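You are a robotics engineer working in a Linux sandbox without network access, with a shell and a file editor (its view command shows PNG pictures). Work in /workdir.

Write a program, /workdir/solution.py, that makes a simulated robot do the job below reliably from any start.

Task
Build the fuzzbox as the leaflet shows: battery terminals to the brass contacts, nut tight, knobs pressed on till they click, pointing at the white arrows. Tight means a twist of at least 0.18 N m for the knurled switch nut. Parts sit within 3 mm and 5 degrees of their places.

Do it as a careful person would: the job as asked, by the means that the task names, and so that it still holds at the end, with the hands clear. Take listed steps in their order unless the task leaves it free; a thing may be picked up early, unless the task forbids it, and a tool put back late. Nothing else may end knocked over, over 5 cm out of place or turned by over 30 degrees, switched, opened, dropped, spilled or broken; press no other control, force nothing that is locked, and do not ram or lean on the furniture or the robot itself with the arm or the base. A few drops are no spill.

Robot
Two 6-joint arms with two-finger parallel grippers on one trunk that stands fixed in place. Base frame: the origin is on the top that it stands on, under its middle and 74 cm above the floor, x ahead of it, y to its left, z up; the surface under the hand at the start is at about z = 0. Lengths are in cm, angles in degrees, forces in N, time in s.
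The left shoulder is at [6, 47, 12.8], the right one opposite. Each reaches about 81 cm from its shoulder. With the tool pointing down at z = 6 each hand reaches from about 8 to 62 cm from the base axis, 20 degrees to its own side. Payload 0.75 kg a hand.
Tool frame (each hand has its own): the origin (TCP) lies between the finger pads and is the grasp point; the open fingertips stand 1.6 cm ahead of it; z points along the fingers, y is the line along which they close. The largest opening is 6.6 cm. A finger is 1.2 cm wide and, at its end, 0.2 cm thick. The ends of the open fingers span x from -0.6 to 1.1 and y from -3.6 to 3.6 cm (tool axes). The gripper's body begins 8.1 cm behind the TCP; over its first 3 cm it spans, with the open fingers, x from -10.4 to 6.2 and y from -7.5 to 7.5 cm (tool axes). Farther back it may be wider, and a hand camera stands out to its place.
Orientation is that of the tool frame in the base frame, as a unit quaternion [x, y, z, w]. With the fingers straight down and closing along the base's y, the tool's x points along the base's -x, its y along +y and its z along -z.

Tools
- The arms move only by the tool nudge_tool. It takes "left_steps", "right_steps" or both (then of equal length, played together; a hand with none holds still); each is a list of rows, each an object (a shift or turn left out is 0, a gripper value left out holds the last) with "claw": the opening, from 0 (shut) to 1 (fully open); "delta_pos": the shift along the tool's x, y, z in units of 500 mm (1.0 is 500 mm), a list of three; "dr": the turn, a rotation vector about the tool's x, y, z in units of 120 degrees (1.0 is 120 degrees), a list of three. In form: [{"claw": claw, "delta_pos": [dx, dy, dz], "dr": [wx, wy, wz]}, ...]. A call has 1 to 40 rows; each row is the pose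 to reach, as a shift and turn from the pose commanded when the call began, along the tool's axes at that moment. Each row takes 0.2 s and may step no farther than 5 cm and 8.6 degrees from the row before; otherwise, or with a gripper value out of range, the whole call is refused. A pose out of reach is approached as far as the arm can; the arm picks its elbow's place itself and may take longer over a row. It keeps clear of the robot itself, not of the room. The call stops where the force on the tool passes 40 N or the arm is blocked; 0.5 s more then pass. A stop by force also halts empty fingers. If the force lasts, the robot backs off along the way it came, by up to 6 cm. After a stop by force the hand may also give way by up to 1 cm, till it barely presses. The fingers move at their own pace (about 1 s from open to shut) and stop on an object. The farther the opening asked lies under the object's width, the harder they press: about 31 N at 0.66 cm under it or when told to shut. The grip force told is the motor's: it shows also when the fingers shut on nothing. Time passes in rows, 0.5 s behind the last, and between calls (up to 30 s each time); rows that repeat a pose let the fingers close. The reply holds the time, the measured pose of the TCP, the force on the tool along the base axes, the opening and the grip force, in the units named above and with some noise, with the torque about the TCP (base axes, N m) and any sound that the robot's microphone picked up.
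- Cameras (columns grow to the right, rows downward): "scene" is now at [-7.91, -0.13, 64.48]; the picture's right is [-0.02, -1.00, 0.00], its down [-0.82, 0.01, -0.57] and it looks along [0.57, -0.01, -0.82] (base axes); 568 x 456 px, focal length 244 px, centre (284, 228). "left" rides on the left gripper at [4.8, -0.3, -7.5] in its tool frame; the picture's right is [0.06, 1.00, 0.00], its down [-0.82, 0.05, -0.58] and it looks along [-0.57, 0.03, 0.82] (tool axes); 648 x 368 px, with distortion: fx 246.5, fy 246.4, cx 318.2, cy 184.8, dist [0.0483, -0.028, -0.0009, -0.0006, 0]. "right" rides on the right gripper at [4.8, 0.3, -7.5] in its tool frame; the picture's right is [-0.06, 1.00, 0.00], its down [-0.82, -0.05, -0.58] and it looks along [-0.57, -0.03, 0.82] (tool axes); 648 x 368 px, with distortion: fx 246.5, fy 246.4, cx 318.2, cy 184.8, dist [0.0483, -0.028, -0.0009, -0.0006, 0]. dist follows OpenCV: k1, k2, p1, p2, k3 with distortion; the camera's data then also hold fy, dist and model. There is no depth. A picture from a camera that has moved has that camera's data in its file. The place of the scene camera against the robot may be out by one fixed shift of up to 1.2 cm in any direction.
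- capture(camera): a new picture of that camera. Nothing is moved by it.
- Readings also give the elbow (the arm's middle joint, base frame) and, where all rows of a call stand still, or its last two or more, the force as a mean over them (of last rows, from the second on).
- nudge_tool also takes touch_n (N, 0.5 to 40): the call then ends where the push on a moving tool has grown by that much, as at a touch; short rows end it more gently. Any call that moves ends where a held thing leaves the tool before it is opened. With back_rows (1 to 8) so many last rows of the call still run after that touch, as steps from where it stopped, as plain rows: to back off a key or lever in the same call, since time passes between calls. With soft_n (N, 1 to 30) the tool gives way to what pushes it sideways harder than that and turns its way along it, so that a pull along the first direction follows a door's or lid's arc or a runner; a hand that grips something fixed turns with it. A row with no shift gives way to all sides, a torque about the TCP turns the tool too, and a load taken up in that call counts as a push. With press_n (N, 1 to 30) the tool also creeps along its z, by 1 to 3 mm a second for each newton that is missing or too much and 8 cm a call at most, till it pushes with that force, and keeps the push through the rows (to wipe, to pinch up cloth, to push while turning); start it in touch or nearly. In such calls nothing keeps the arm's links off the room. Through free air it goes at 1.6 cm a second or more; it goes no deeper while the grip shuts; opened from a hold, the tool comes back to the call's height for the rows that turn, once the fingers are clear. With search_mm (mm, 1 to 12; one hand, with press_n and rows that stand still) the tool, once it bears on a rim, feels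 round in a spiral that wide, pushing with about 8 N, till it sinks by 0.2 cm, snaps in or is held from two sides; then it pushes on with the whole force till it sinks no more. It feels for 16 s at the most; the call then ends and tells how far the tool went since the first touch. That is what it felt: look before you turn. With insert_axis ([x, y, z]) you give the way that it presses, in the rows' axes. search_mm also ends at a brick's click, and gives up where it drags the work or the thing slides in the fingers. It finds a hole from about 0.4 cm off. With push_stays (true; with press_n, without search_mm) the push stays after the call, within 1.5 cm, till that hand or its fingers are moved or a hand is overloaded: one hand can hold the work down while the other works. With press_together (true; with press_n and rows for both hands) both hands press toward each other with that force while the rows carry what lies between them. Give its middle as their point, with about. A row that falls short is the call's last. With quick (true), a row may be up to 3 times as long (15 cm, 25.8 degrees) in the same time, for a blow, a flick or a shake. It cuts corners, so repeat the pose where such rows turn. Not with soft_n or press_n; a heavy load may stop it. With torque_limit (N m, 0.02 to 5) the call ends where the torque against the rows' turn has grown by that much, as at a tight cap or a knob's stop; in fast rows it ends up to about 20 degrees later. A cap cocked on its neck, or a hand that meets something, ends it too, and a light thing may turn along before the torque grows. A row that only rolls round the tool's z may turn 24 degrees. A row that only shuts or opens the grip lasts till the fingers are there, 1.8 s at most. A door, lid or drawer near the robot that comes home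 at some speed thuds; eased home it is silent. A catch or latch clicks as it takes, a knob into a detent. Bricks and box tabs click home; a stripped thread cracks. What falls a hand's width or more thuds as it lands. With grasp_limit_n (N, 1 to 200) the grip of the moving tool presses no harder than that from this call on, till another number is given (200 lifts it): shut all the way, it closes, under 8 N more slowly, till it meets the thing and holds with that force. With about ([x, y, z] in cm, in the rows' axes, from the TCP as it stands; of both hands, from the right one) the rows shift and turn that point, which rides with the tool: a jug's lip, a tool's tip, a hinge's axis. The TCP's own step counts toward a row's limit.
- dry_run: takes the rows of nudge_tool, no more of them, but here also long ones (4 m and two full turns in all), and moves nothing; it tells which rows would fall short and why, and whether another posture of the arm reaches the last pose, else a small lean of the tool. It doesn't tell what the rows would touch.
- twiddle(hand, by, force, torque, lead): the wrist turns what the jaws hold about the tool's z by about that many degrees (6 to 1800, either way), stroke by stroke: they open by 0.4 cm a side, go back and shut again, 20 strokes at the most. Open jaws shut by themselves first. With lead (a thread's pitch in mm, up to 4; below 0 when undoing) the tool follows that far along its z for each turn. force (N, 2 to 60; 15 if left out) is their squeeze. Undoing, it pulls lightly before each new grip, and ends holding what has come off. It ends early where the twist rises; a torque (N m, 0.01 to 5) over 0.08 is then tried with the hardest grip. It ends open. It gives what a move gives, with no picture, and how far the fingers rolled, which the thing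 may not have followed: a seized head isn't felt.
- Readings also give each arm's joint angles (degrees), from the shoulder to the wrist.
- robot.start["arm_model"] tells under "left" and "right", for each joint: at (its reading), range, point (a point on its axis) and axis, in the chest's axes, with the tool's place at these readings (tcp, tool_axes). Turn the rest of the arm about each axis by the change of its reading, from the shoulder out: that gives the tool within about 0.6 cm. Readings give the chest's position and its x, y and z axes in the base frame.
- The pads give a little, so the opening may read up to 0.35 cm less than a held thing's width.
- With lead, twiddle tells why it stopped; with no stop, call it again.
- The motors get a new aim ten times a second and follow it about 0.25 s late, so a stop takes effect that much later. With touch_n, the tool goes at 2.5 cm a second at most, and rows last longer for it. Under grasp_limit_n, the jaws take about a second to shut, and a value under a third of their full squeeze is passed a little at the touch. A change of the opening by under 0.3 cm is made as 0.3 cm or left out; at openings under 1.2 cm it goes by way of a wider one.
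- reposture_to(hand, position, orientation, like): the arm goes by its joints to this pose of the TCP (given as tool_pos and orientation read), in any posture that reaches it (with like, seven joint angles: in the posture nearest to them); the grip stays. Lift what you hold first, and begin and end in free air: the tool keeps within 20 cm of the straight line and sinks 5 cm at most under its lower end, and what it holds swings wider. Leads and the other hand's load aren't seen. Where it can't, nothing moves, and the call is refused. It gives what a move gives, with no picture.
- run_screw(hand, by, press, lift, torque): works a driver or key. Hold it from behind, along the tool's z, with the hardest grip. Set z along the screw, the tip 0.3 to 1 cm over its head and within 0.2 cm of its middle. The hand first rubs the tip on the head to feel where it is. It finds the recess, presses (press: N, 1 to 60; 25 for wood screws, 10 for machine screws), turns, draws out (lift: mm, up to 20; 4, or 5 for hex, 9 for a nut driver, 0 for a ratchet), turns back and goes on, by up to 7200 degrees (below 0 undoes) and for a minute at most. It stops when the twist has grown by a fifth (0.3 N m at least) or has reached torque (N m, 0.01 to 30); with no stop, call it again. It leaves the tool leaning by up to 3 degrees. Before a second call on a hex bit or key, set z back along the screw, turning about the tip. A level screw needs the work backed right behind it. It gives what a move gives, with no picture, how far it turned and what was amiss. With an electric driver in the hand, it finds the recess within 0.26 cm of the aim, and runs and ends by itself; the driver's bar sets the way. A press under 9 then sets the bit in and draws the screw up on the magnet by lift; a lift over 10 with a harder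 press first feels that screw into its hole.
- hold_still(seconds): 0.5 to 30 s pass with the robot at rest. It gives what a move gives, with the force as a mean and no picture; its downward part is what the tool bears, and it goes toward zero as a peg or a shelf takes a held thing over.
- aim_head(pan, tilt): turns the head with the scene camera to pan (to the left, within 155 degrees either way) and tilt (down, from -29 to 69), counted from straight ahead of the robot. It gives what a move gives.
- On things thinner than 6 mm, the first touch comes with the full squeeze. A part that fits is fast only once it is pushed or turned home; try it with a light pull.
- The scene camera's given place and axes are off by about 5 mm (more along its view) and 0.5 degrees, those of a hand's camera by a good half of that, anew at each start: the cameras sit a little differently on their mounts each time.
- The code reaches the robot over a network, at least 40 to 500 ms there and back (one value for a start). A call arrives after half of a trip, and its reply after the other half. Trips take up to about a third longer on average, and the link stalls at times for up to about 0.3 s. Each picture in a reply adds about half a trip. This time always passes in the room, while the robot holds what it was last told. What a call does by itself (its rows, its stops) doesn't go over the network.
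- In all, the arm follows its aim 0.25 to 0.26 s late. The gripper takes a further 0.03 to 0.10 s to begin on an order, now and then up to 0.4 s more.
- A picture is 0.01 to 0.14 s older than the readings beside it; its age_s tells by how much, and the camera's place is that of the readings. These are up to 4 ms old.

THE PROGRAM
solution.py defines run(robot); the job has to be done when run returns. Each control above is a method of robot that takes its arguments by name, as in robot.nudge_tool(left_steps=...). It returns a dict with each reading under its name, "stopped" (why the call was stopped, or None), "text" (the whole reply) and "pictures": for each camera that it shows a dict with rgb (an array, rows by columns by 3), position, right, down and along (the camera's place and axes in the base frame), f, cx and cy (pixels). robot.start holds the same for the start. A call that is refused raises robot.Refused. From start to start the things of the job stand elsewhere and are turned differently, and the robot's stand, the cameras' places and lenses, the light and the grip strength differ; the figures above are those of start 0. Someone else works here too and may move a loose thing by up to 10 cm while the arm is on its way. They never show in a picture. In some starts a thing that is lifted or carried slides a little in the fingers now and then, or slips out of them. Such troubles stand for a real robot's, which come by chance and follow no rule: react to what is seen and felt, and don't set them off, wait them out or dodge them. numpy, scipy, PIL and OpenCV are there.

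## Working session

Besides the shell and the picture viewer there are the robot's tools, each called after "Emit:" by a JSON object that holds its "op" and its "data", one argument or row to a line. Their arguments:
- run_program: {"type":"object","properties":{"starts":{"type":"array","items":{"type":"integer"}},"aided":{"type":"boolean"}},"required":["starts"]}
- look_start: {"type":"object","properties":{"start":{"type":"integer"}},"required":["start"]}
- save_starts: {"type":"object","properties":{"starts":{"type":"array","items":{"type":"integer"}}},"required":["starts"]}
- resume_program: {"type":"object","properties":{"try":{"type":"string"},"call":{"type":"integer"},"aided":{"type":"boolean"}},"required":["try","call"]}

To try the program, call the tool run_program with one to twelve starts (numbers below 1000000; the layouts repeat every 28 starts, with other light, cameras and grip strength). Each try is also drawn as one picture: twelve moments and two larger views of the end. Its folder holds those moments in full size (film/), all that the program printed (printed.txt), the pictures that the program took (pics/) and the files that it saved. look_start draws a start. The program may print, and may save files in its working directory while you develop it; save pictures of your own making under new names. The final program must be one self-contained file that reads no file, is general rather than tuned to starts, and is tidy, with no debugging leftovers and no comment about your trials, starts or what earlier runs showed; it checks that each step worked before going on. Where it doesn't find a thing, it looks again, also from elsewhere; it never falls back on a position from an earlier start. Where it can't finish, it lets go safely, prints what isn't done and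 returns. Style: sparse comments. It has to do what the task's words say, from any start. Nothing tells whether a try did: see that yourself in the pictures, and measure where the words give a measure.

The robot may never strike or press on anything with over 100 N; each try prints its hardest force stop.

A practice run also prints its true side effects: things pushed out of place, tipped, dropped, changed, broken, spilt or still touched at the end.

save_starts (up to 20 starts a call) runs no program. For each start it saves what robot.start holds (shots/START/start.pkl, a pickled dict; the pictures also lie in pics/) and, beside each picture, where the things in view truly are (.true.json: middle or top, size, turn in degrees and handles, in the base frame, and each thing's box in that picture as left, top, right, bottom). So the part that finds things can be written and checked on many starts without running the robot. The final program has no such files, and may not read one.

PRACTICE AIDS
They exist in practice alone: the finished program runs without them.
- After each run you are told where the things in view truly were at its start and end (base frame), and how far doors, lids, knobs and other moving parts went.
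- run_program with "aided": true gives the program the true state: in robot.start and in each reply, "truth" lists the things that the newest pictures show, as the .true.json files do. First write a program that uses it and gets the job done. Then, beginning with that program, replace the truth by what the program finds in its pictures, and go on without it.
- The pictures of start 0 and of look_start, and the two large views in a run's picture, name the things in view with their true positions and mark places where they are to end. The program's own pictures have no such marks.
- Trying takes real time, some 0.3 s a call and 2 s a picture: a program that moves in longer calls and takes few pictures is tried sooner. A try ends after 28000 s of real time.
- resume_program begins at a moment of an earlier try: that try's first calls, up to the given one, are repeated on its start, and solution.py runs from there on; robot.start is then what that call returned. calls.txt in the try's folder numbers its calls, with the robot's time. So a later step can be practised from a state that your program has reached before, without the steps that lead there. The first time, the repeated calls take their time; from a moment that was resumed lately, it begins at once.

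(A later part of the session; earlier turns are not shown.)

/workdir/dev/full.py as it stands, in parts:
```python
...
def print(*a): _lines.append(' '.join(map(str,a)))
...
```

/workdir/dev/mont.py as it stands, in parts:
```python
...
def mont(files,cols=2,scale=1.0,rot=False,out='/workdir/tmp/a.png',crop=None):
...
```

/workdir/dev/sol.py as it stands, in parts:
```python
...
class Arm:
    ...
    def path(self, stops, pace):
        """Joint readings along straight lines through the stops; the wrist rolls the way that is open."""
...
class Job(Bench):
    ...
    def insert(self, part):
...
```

View /workdir/tmp/a.png

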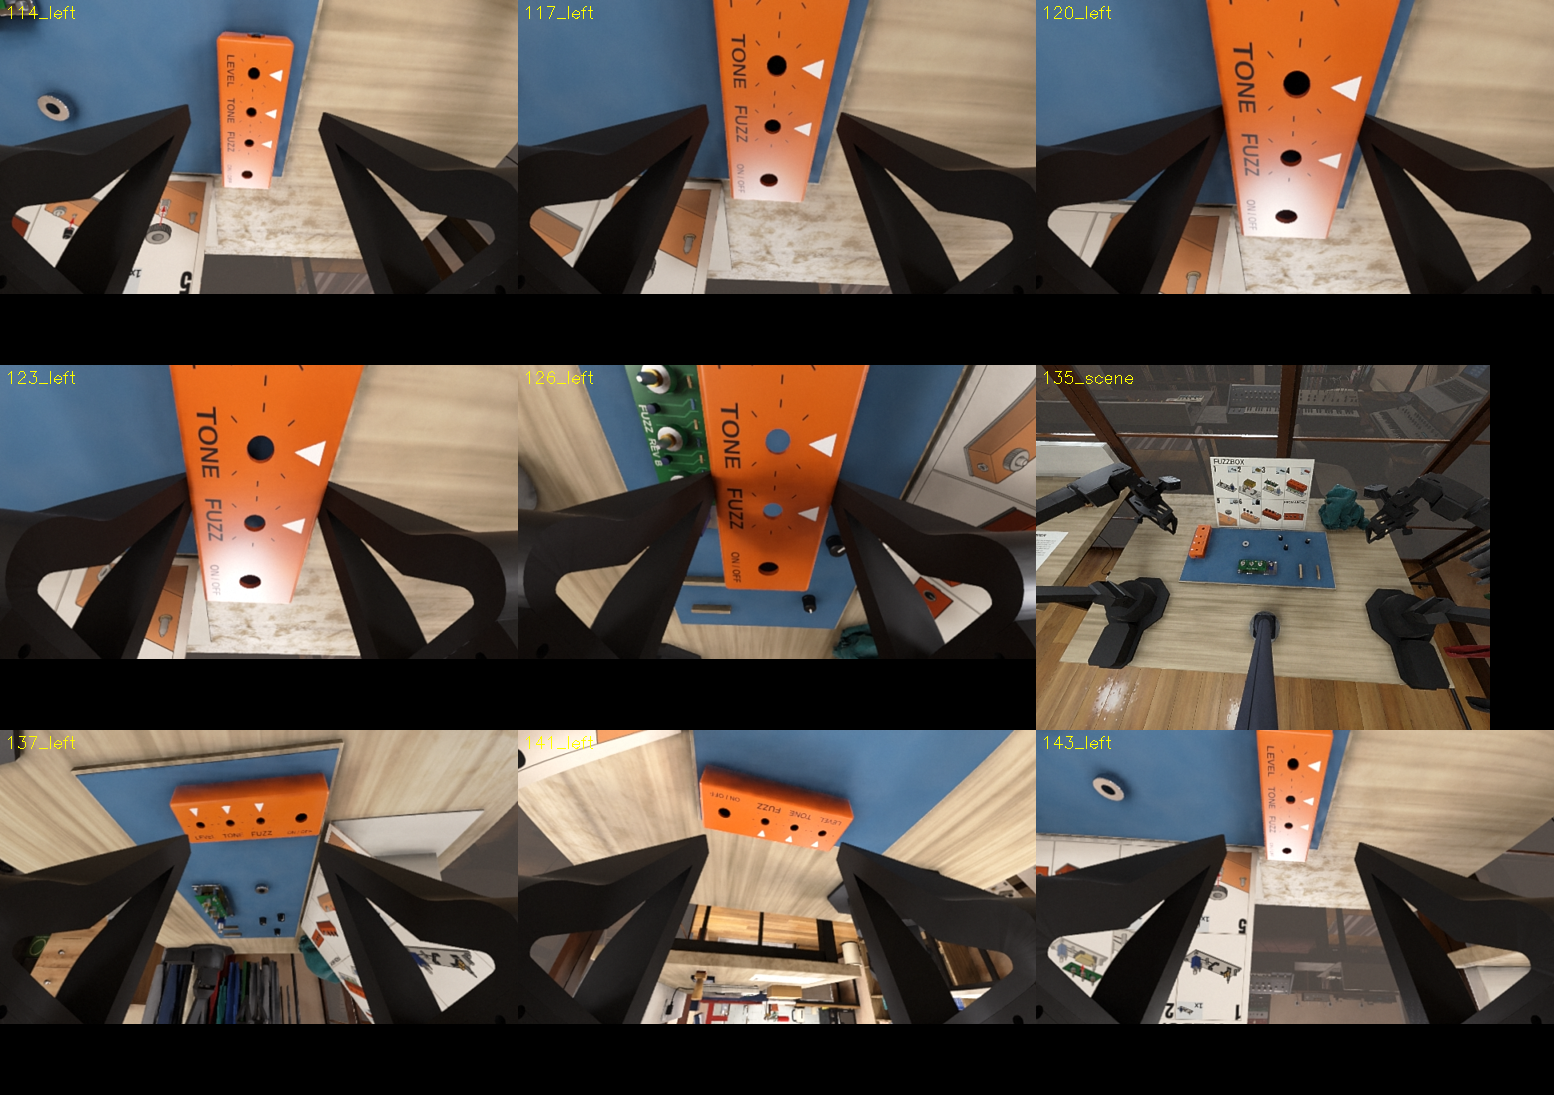

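View /workdir/tmp/b.png

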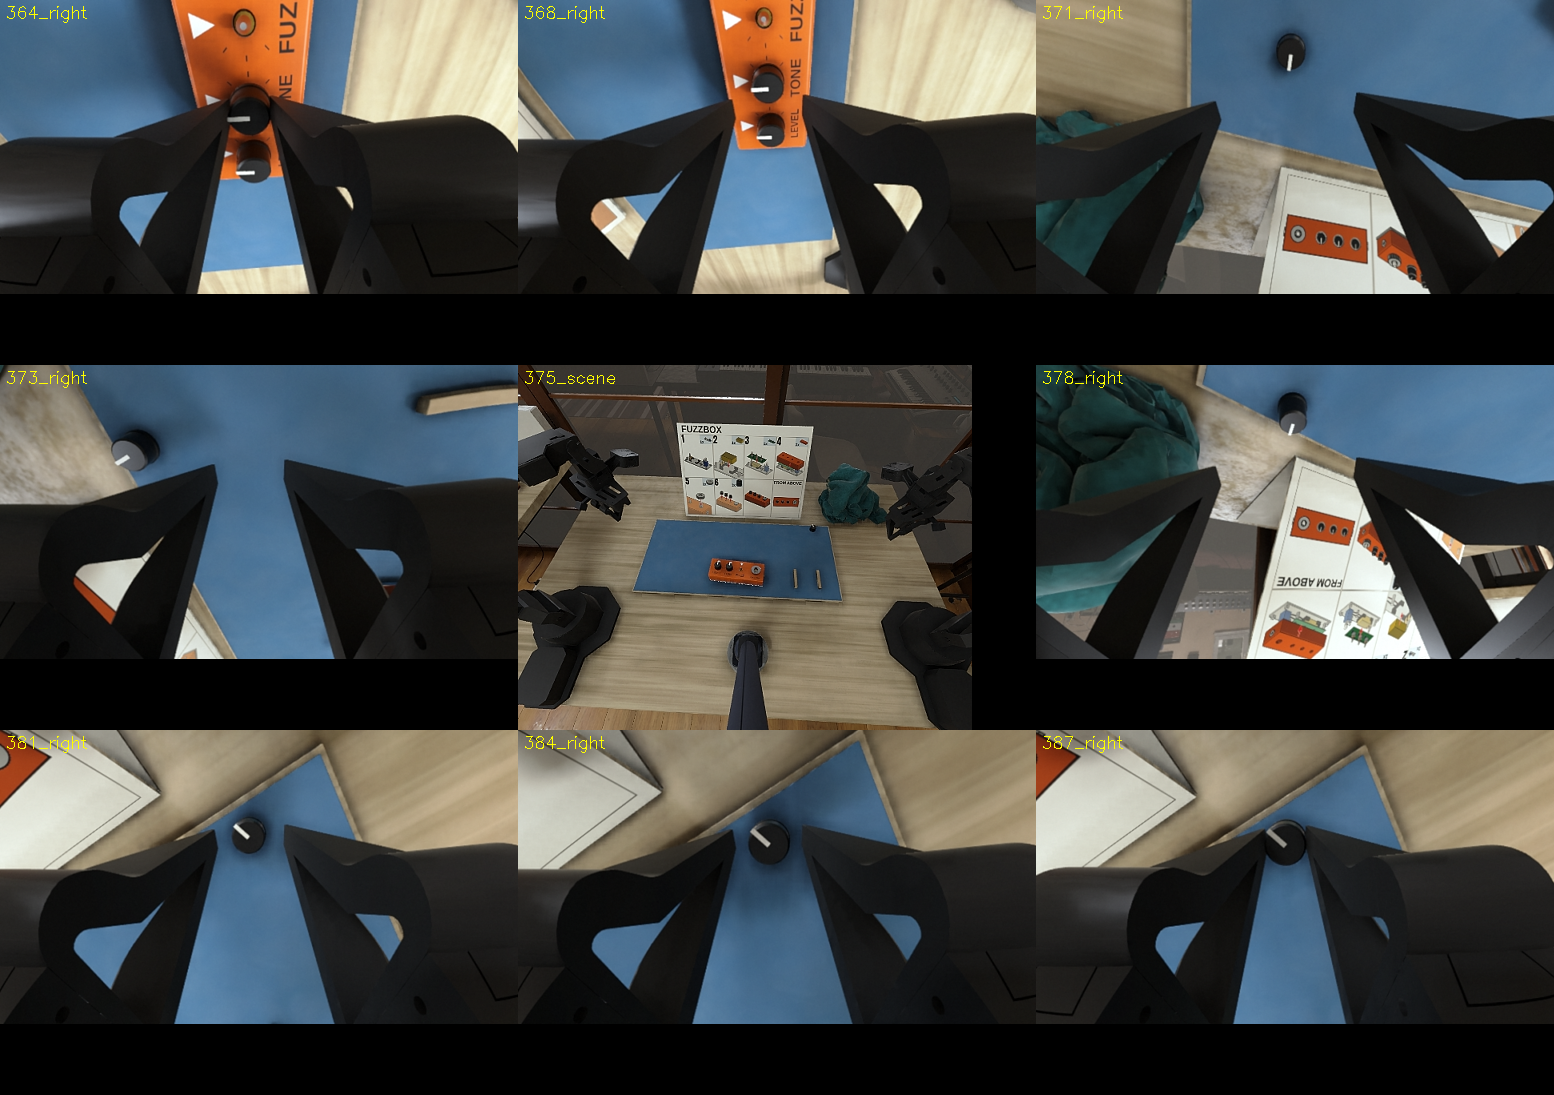

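View /workdir/tmp/c.png

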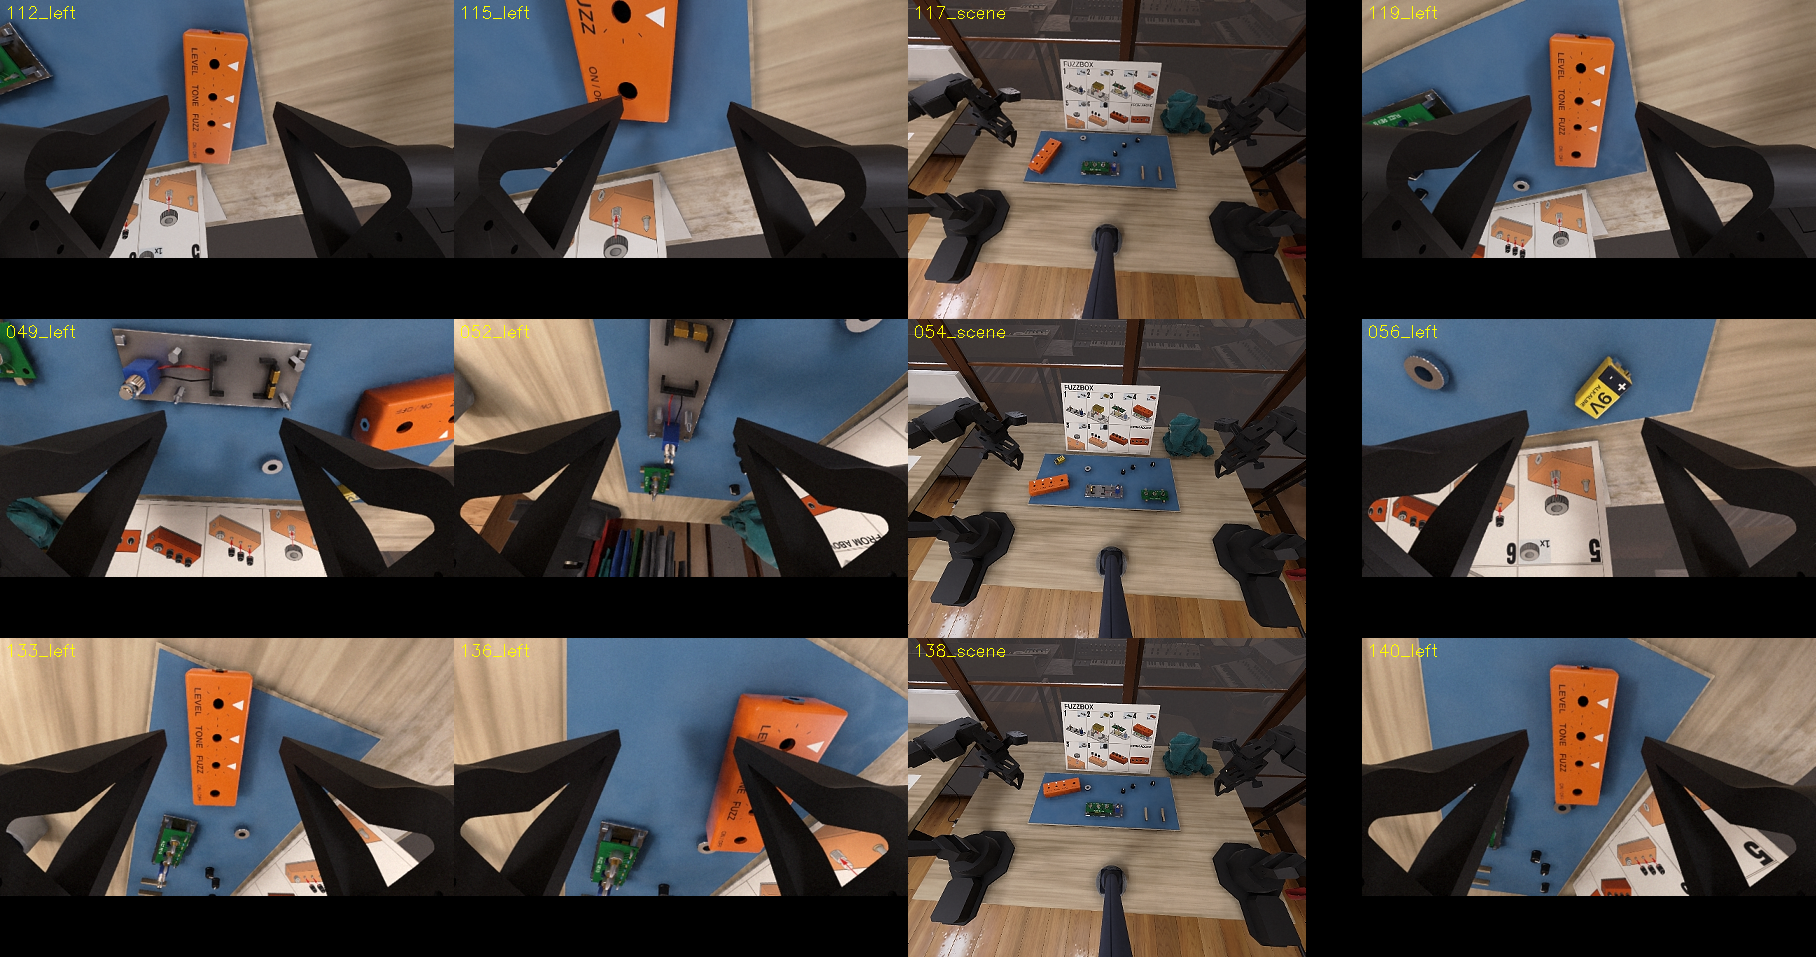

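View /workdir/tmp/d.png

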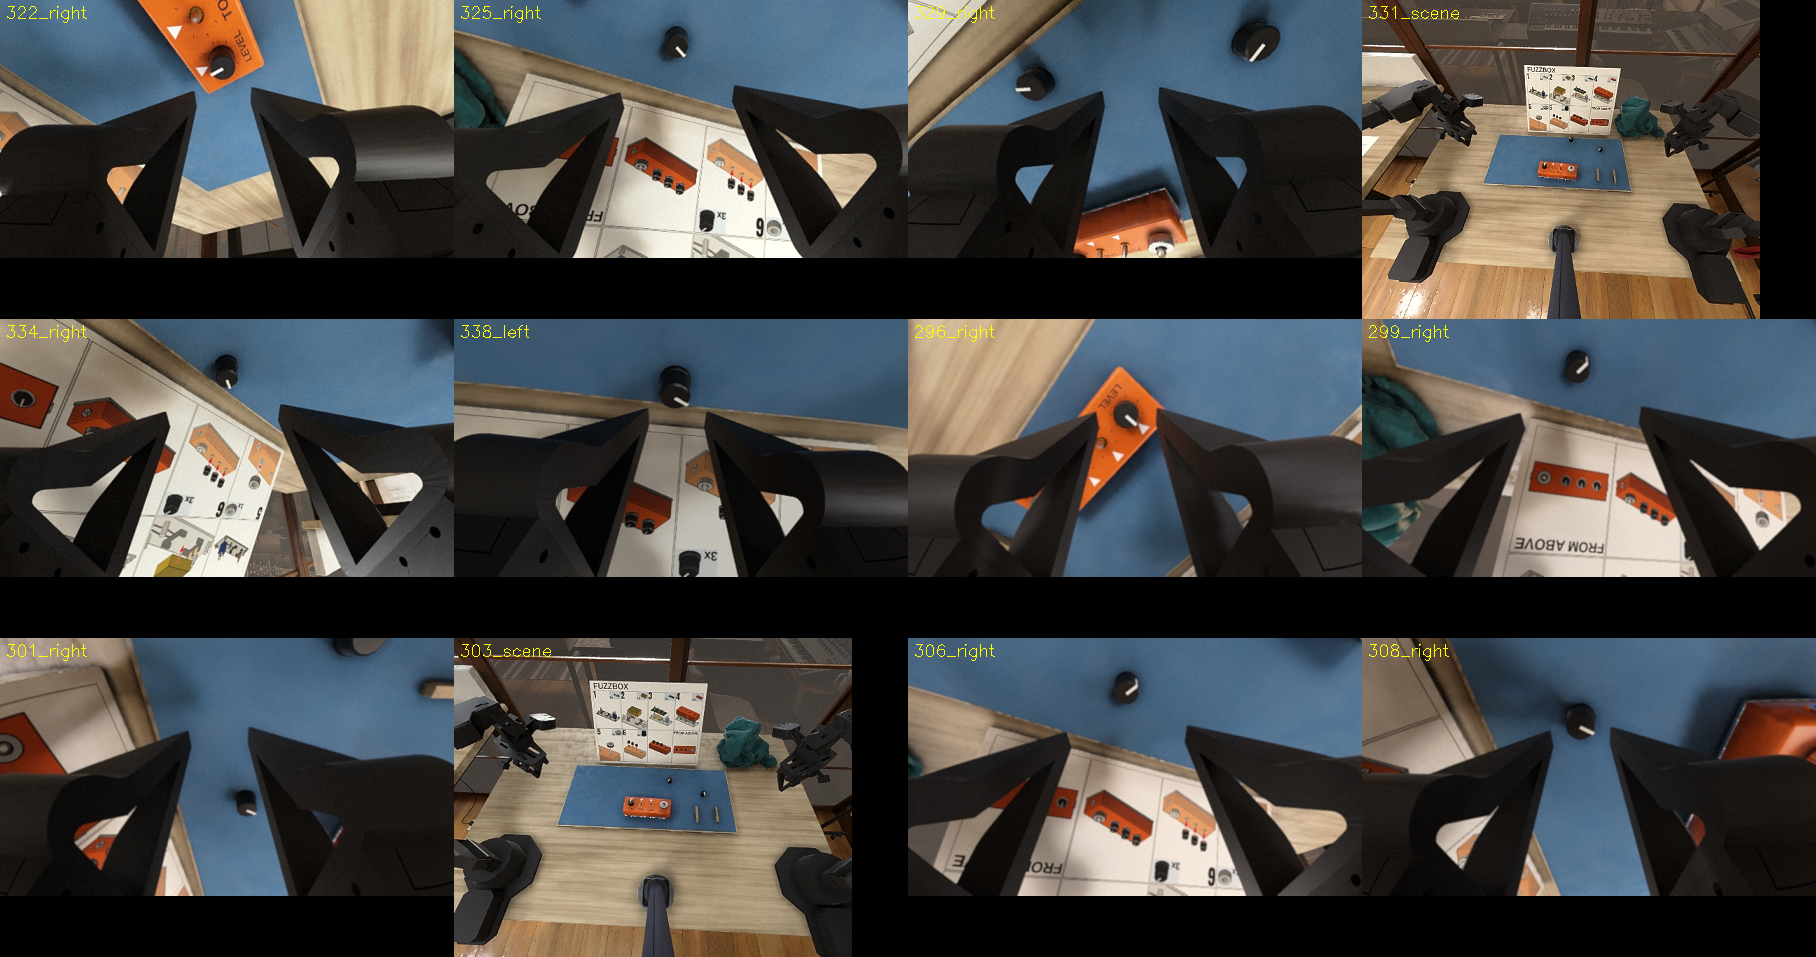

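```bash
cd /workdir && python3 - <<'E'
import sys; sys.path.insert(0,'dev')
from mont import mont
import glob,cv2,numpy as np,os
ims=[]
for s in range(108,120):
    fs=sorted(f for f in glob.glob(f'runs/062_start{s}/pics/*.png') if 'scene' not in f and 40<int(os.path.basename(f)[:3])<105)
    rows=[]
    for f in fs:
        im=cv2.imread(f); h=cv2.cvtColor(im,cv2.COLOR_BGR2HSV)
        y=((h[...,0]>18)&(h[...,0]<34)&(h[...,1]>150)&(h[...,2]>70))
        g=((h[...,0]>50)&(h[...,0]<82)&(h[...,1]>110)&(h[...,2]>30))
        rows.append((os.path.basename(f)[:-4],int(y[:220,200:450].sum()),int(g[:220,200:450].sum())))
    print(s,' '.join(f'{a}:{b}/{c}' for a,b,c in rows))
E
```

```text
108 042_left:5418/0 046_left:5198/0 051_left:5506/0 055_left:5533/0 065_left:5226/0 069_left:3660/0 073_left:3532/0 079_left:4747/0 082_left:4760/0 085_left:4473/0 088_left:4642/0 095_left:4394/0 098_left:3598/0 102_left:2848/0
109 043_left:4126/0 046_left:4099/0 049_left:4210/0 058_left:4059/0 061_left:2972/0 065_left:2516/0 075_left:2476/0 079_right:7/5121 082_right:49/11840 085_right:40/14693 088_right:29/12516 091_right:874/15108 094_right:182/14528 104_right:125/15094
110 041_left:5331/0 044_left:5738/0 050_left:5224/0 053_left:5031/0 060_left:4837/0 063_left:3691/0 067_left:3205/0 077_left:3288/0 081_right:12/5689 084_right:42/13395 088_right:37/15885 091_right:40/11831 094_right:416/13845 097_right:217/13492
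111 043_left:3520/0 046_left:3341/0 049_left:3801/0 052_left:4002/0 061_left:4100/0 065_left:2950/0 068_left:2457/0 079_left:2589/0 083_right:2/5201 086_right:48/12756 089_right:18/15825 093_right:12/13360 095_right:1103/16560 099_right:89/15885
112 041_left:4752/0 045_left:4383/0 049_left:4644/0 052_left:4720/0 065_left:5124/0 068_left:3290/0 072_left:3016/0 082_left:3054/0 086_right:21/5195 088_right:62/13577 092_right:124/18512 095_right:207/17335 098_right:1390/18481 101_right:292/16778
113 044_left:4024/0 046_left:4145/0 050_left:3994/0 058_left:3755/0 062_left:3144/0 065_left:2577/0 075_left:2646/0 079_right:2/4599 082_right:39/13256 085_right:37/16115 088_right:2/14451 091_right:1202/16398 094_right:43/15661 102_right:21/15514
114 043_left:5025/0 047_left:4548/0 050_left:4466/0 059_left:3932/0 062_left:2779/0 066_left:2346/0 076_left:2460/0 080_right:4/4819 083_right:28/12211 086_right:5/13362 090_right:5/12588 092_right:1381/15342 096_right:10/14698 104_right:10/14357
115 043_left:4405/0 045_left:4218/0 049_left:4329/0 056_left:4384/0 060_left:3420/0 063_left:2886/0 073_left:2900/0 077_right:13/5287 080_right:48/13201 084_right:70/18086 088_right:68/15669 090_right:1429/16295 094_right:218/16007
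116 042_left:2887/0 045_left:2871/0 048_left:4845/0 051_left:4929/0 066_left:4411/0 069_left:3705/0 073_left:3007/0 083_left:3177/0 087_right:16/4881 089_right:55/12477 093_right:41/14550 096_right:49/12360 099_right:1389/15266 102_right:207/14395
117 044_left:7/0 047_left:32/0 049_left:6/0 052_left:0/282 056_left:1989/0 059_left:3330/0 062_left:3916/0 066_left:3875/0 068_left:4077/0 072_left:4163/0 080_left:3323/0 083_left:3233/0 087_left:2536/0 096_left:2450/0 100_right:3/4859 103_right:22/12215
118 041_left:4359/0 045_left:4301/0 048_left:3844/0 051_left:3928/0 064_left:4151/0 066_left:3962/0 077_left:4497/0 081_left:3241/0 084_left:2632/0 094_left:2770/0 098_right:16/5204 101_right:22/12480 104_right:51/16291
119 043_left:6014/0 047_left:5275/0 050_left:5208/0 057_left:4973/0 061_left:3514/0 064_left:3241/0 074_left:3173/0 078_right:0/5174 081_right:12/13071 084_right:2/17241 087_right:16/16562 090_right:971/16562 093_right:50/14578 103_right:22/15277
```

```bash
cd /workdir && python3 - <<'E'
import sys; sys.path.insert(0,'dev')
from mont import mont
import glob,cv2,numpy as np,os
pick={109:75,110:77,111:79,112:82,113:75,114:76,115:73,116:83,117:96,118:94,119:74}
print(sorted(os.path.basename(f)[:-4] for f in glob.glob('runs/062_start108/pics/*.png') if 100<int(os.path.basename(f)[:3])<125))
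fs=[f for f in sorted(glob.glob('runs/062_start108/pics/*_left.png')) if 100<int(os.path.basename(f)[:3])<118]
pick[108]=int(os.path.basename(fs[-1])[:3])
ims=[]
for s in range(108,120):
    im=cv2.imread(glob.glob(f'runs/062_start{s}/pics/{pick[s]:03d}_left.png')[0])[0:220,200:440]
    im=cv2.resize(im,None,fx=1.8,fy=1.8,interpolation=cv2.INTER_CUBIC)
    cv2.putText(im,f'{s}:{pick[s]}',(5,18),0,0.6,(0,255,255),1); ims.append(im)
mont(ims,4)
ims=[]
for s in range(108,120):
    f=sorted(f for f in glob.glob(f'runs/062_start{s}/pics/*.png'))[-1]
    im=cv2.imread(f)[0:260,130:520]
    im=cv2.resize(im,None,fx=1.2,fy=1.2,interpolation=cv2.INTER_CUBIC)
    cv2.putText(im,f'{s}',(5,18),0,0.6,(0,255,255),1); ims.append(im)
mont(ims,4,out='tmp/b.png')
E
```

```text
['102_left', '111_left', '115_right', '118_right', '121_right', '124_right']
```

View /workdir/tmp/a.png

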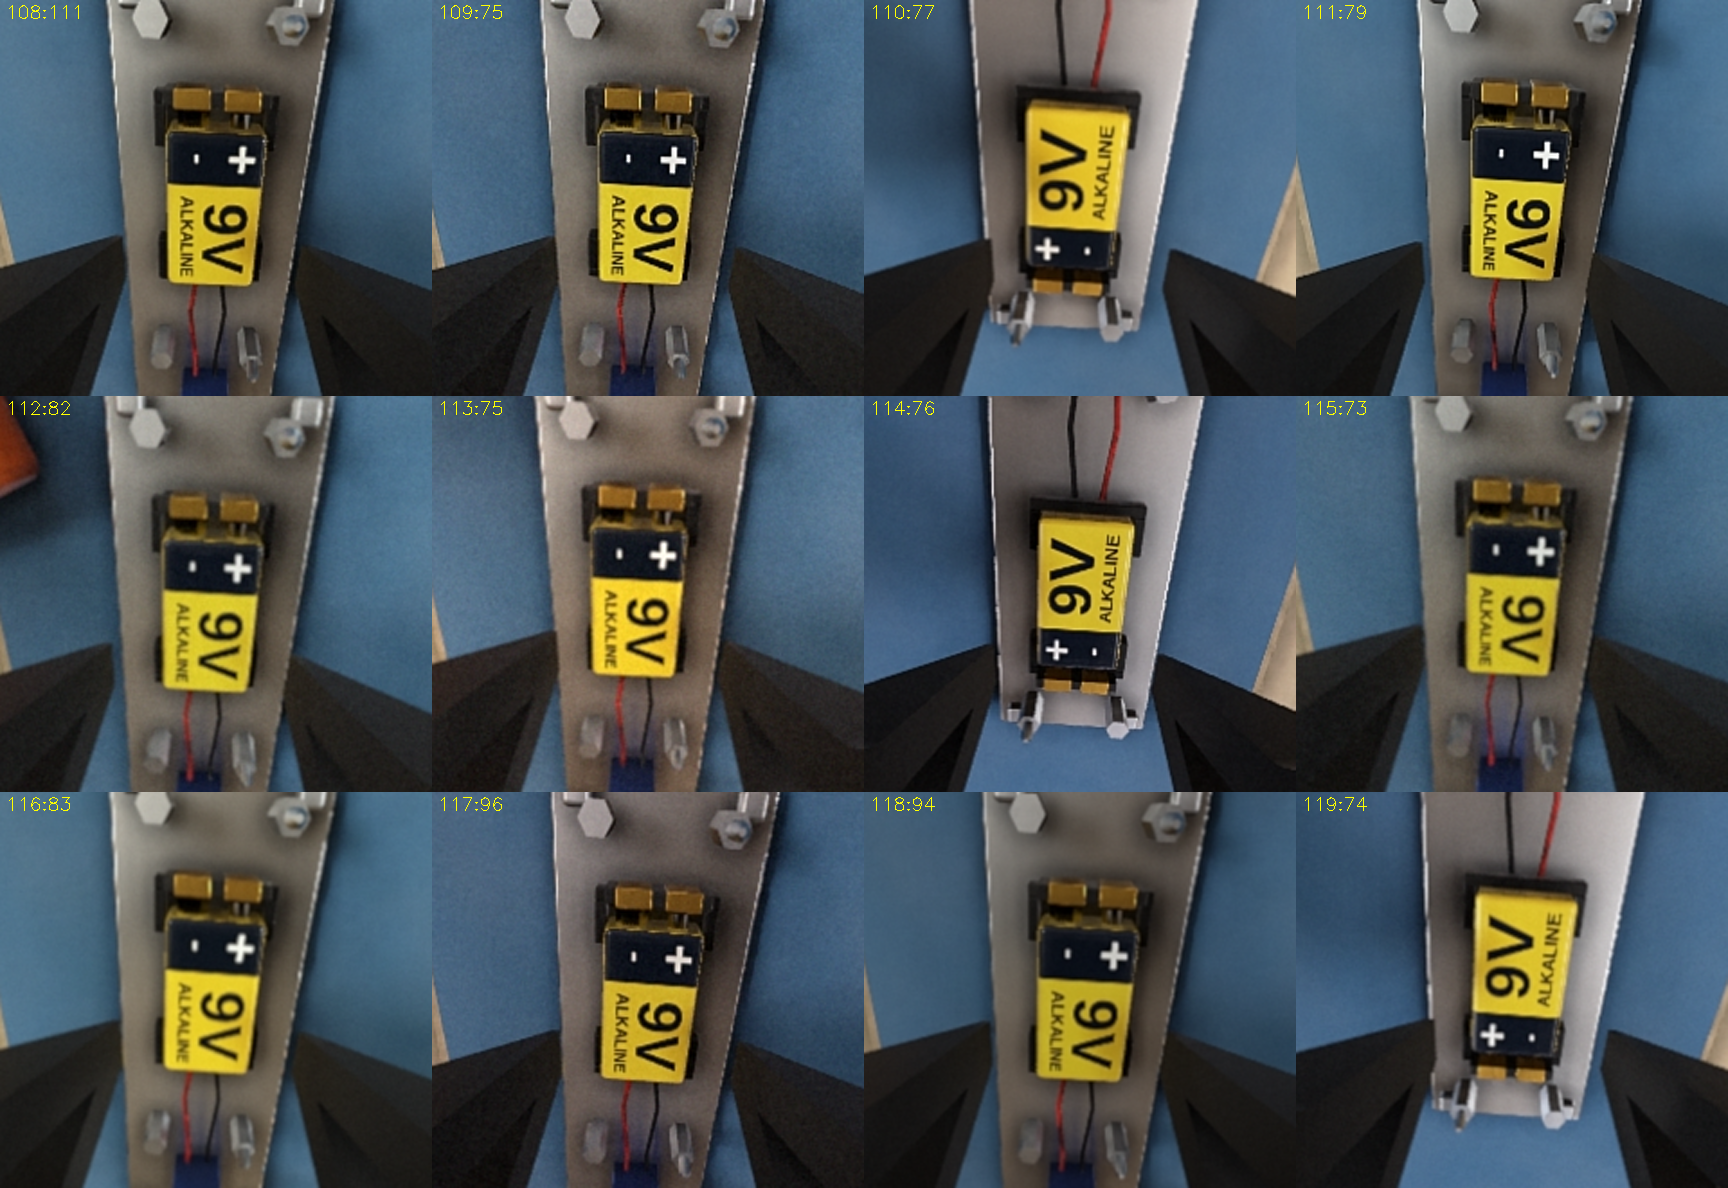

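View /workdir/tmp/b.png

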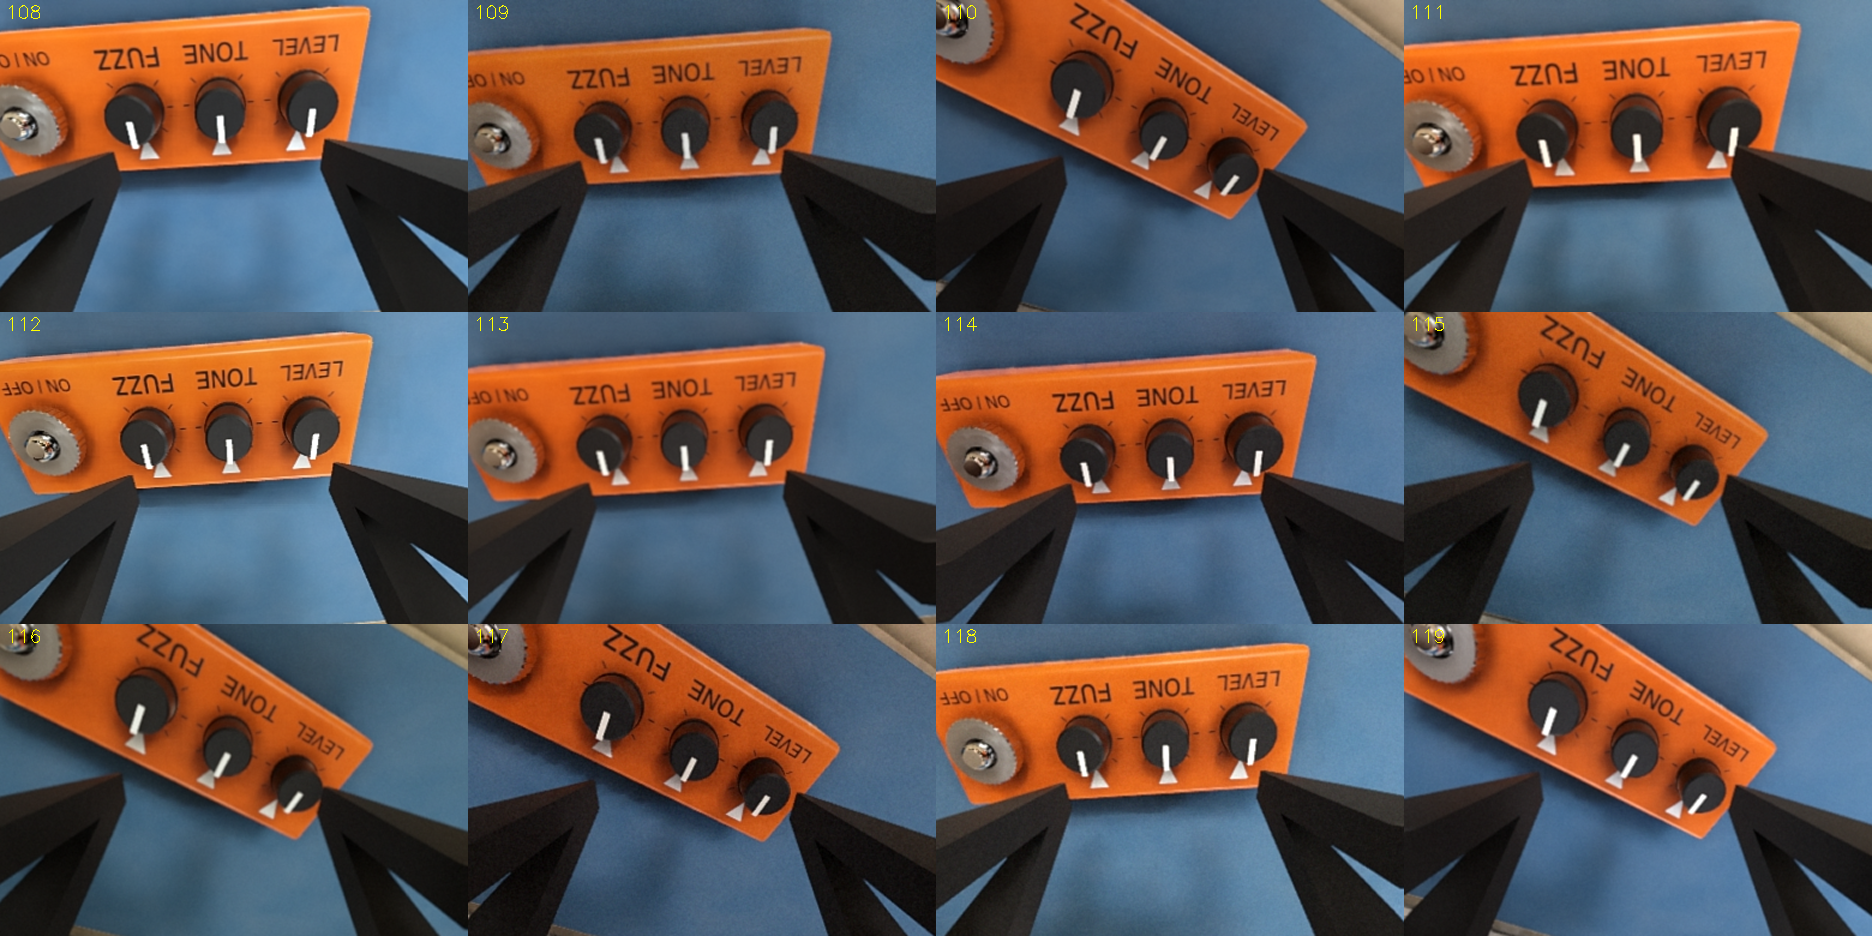

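```bash
cd /workdir && for d in runs/062_start*; do cmp -s $d/solution.py solution.py && echo "$d same" || echo "$d DIFFERENT"; done; python3 -m py_compile solution.py && grep -nE "^(import|from) " solution.py; grep -nE "open\(|imwrite|pickle|truth|np\.load" solution.py | head
```

```text
runs/062_start108 same
runs/062_start109 same
runs/062_start110 same
runs/062_start111 same
runs/062_start112 same
runs/062_start113 same
runs/062_start114 same
runs/062_start115 same
runs/062_start116 same
runs/062_start117 same
runs/062_start118 same
runs/062_start119 same
7:from contextlib import suppress
8:from functools import partial
9:from itertools import product
11:import cv2
12:import numpy as np
13:from scipy.spatial import ConvexHull
14:from scipy.spatial.transform import Rotation
```

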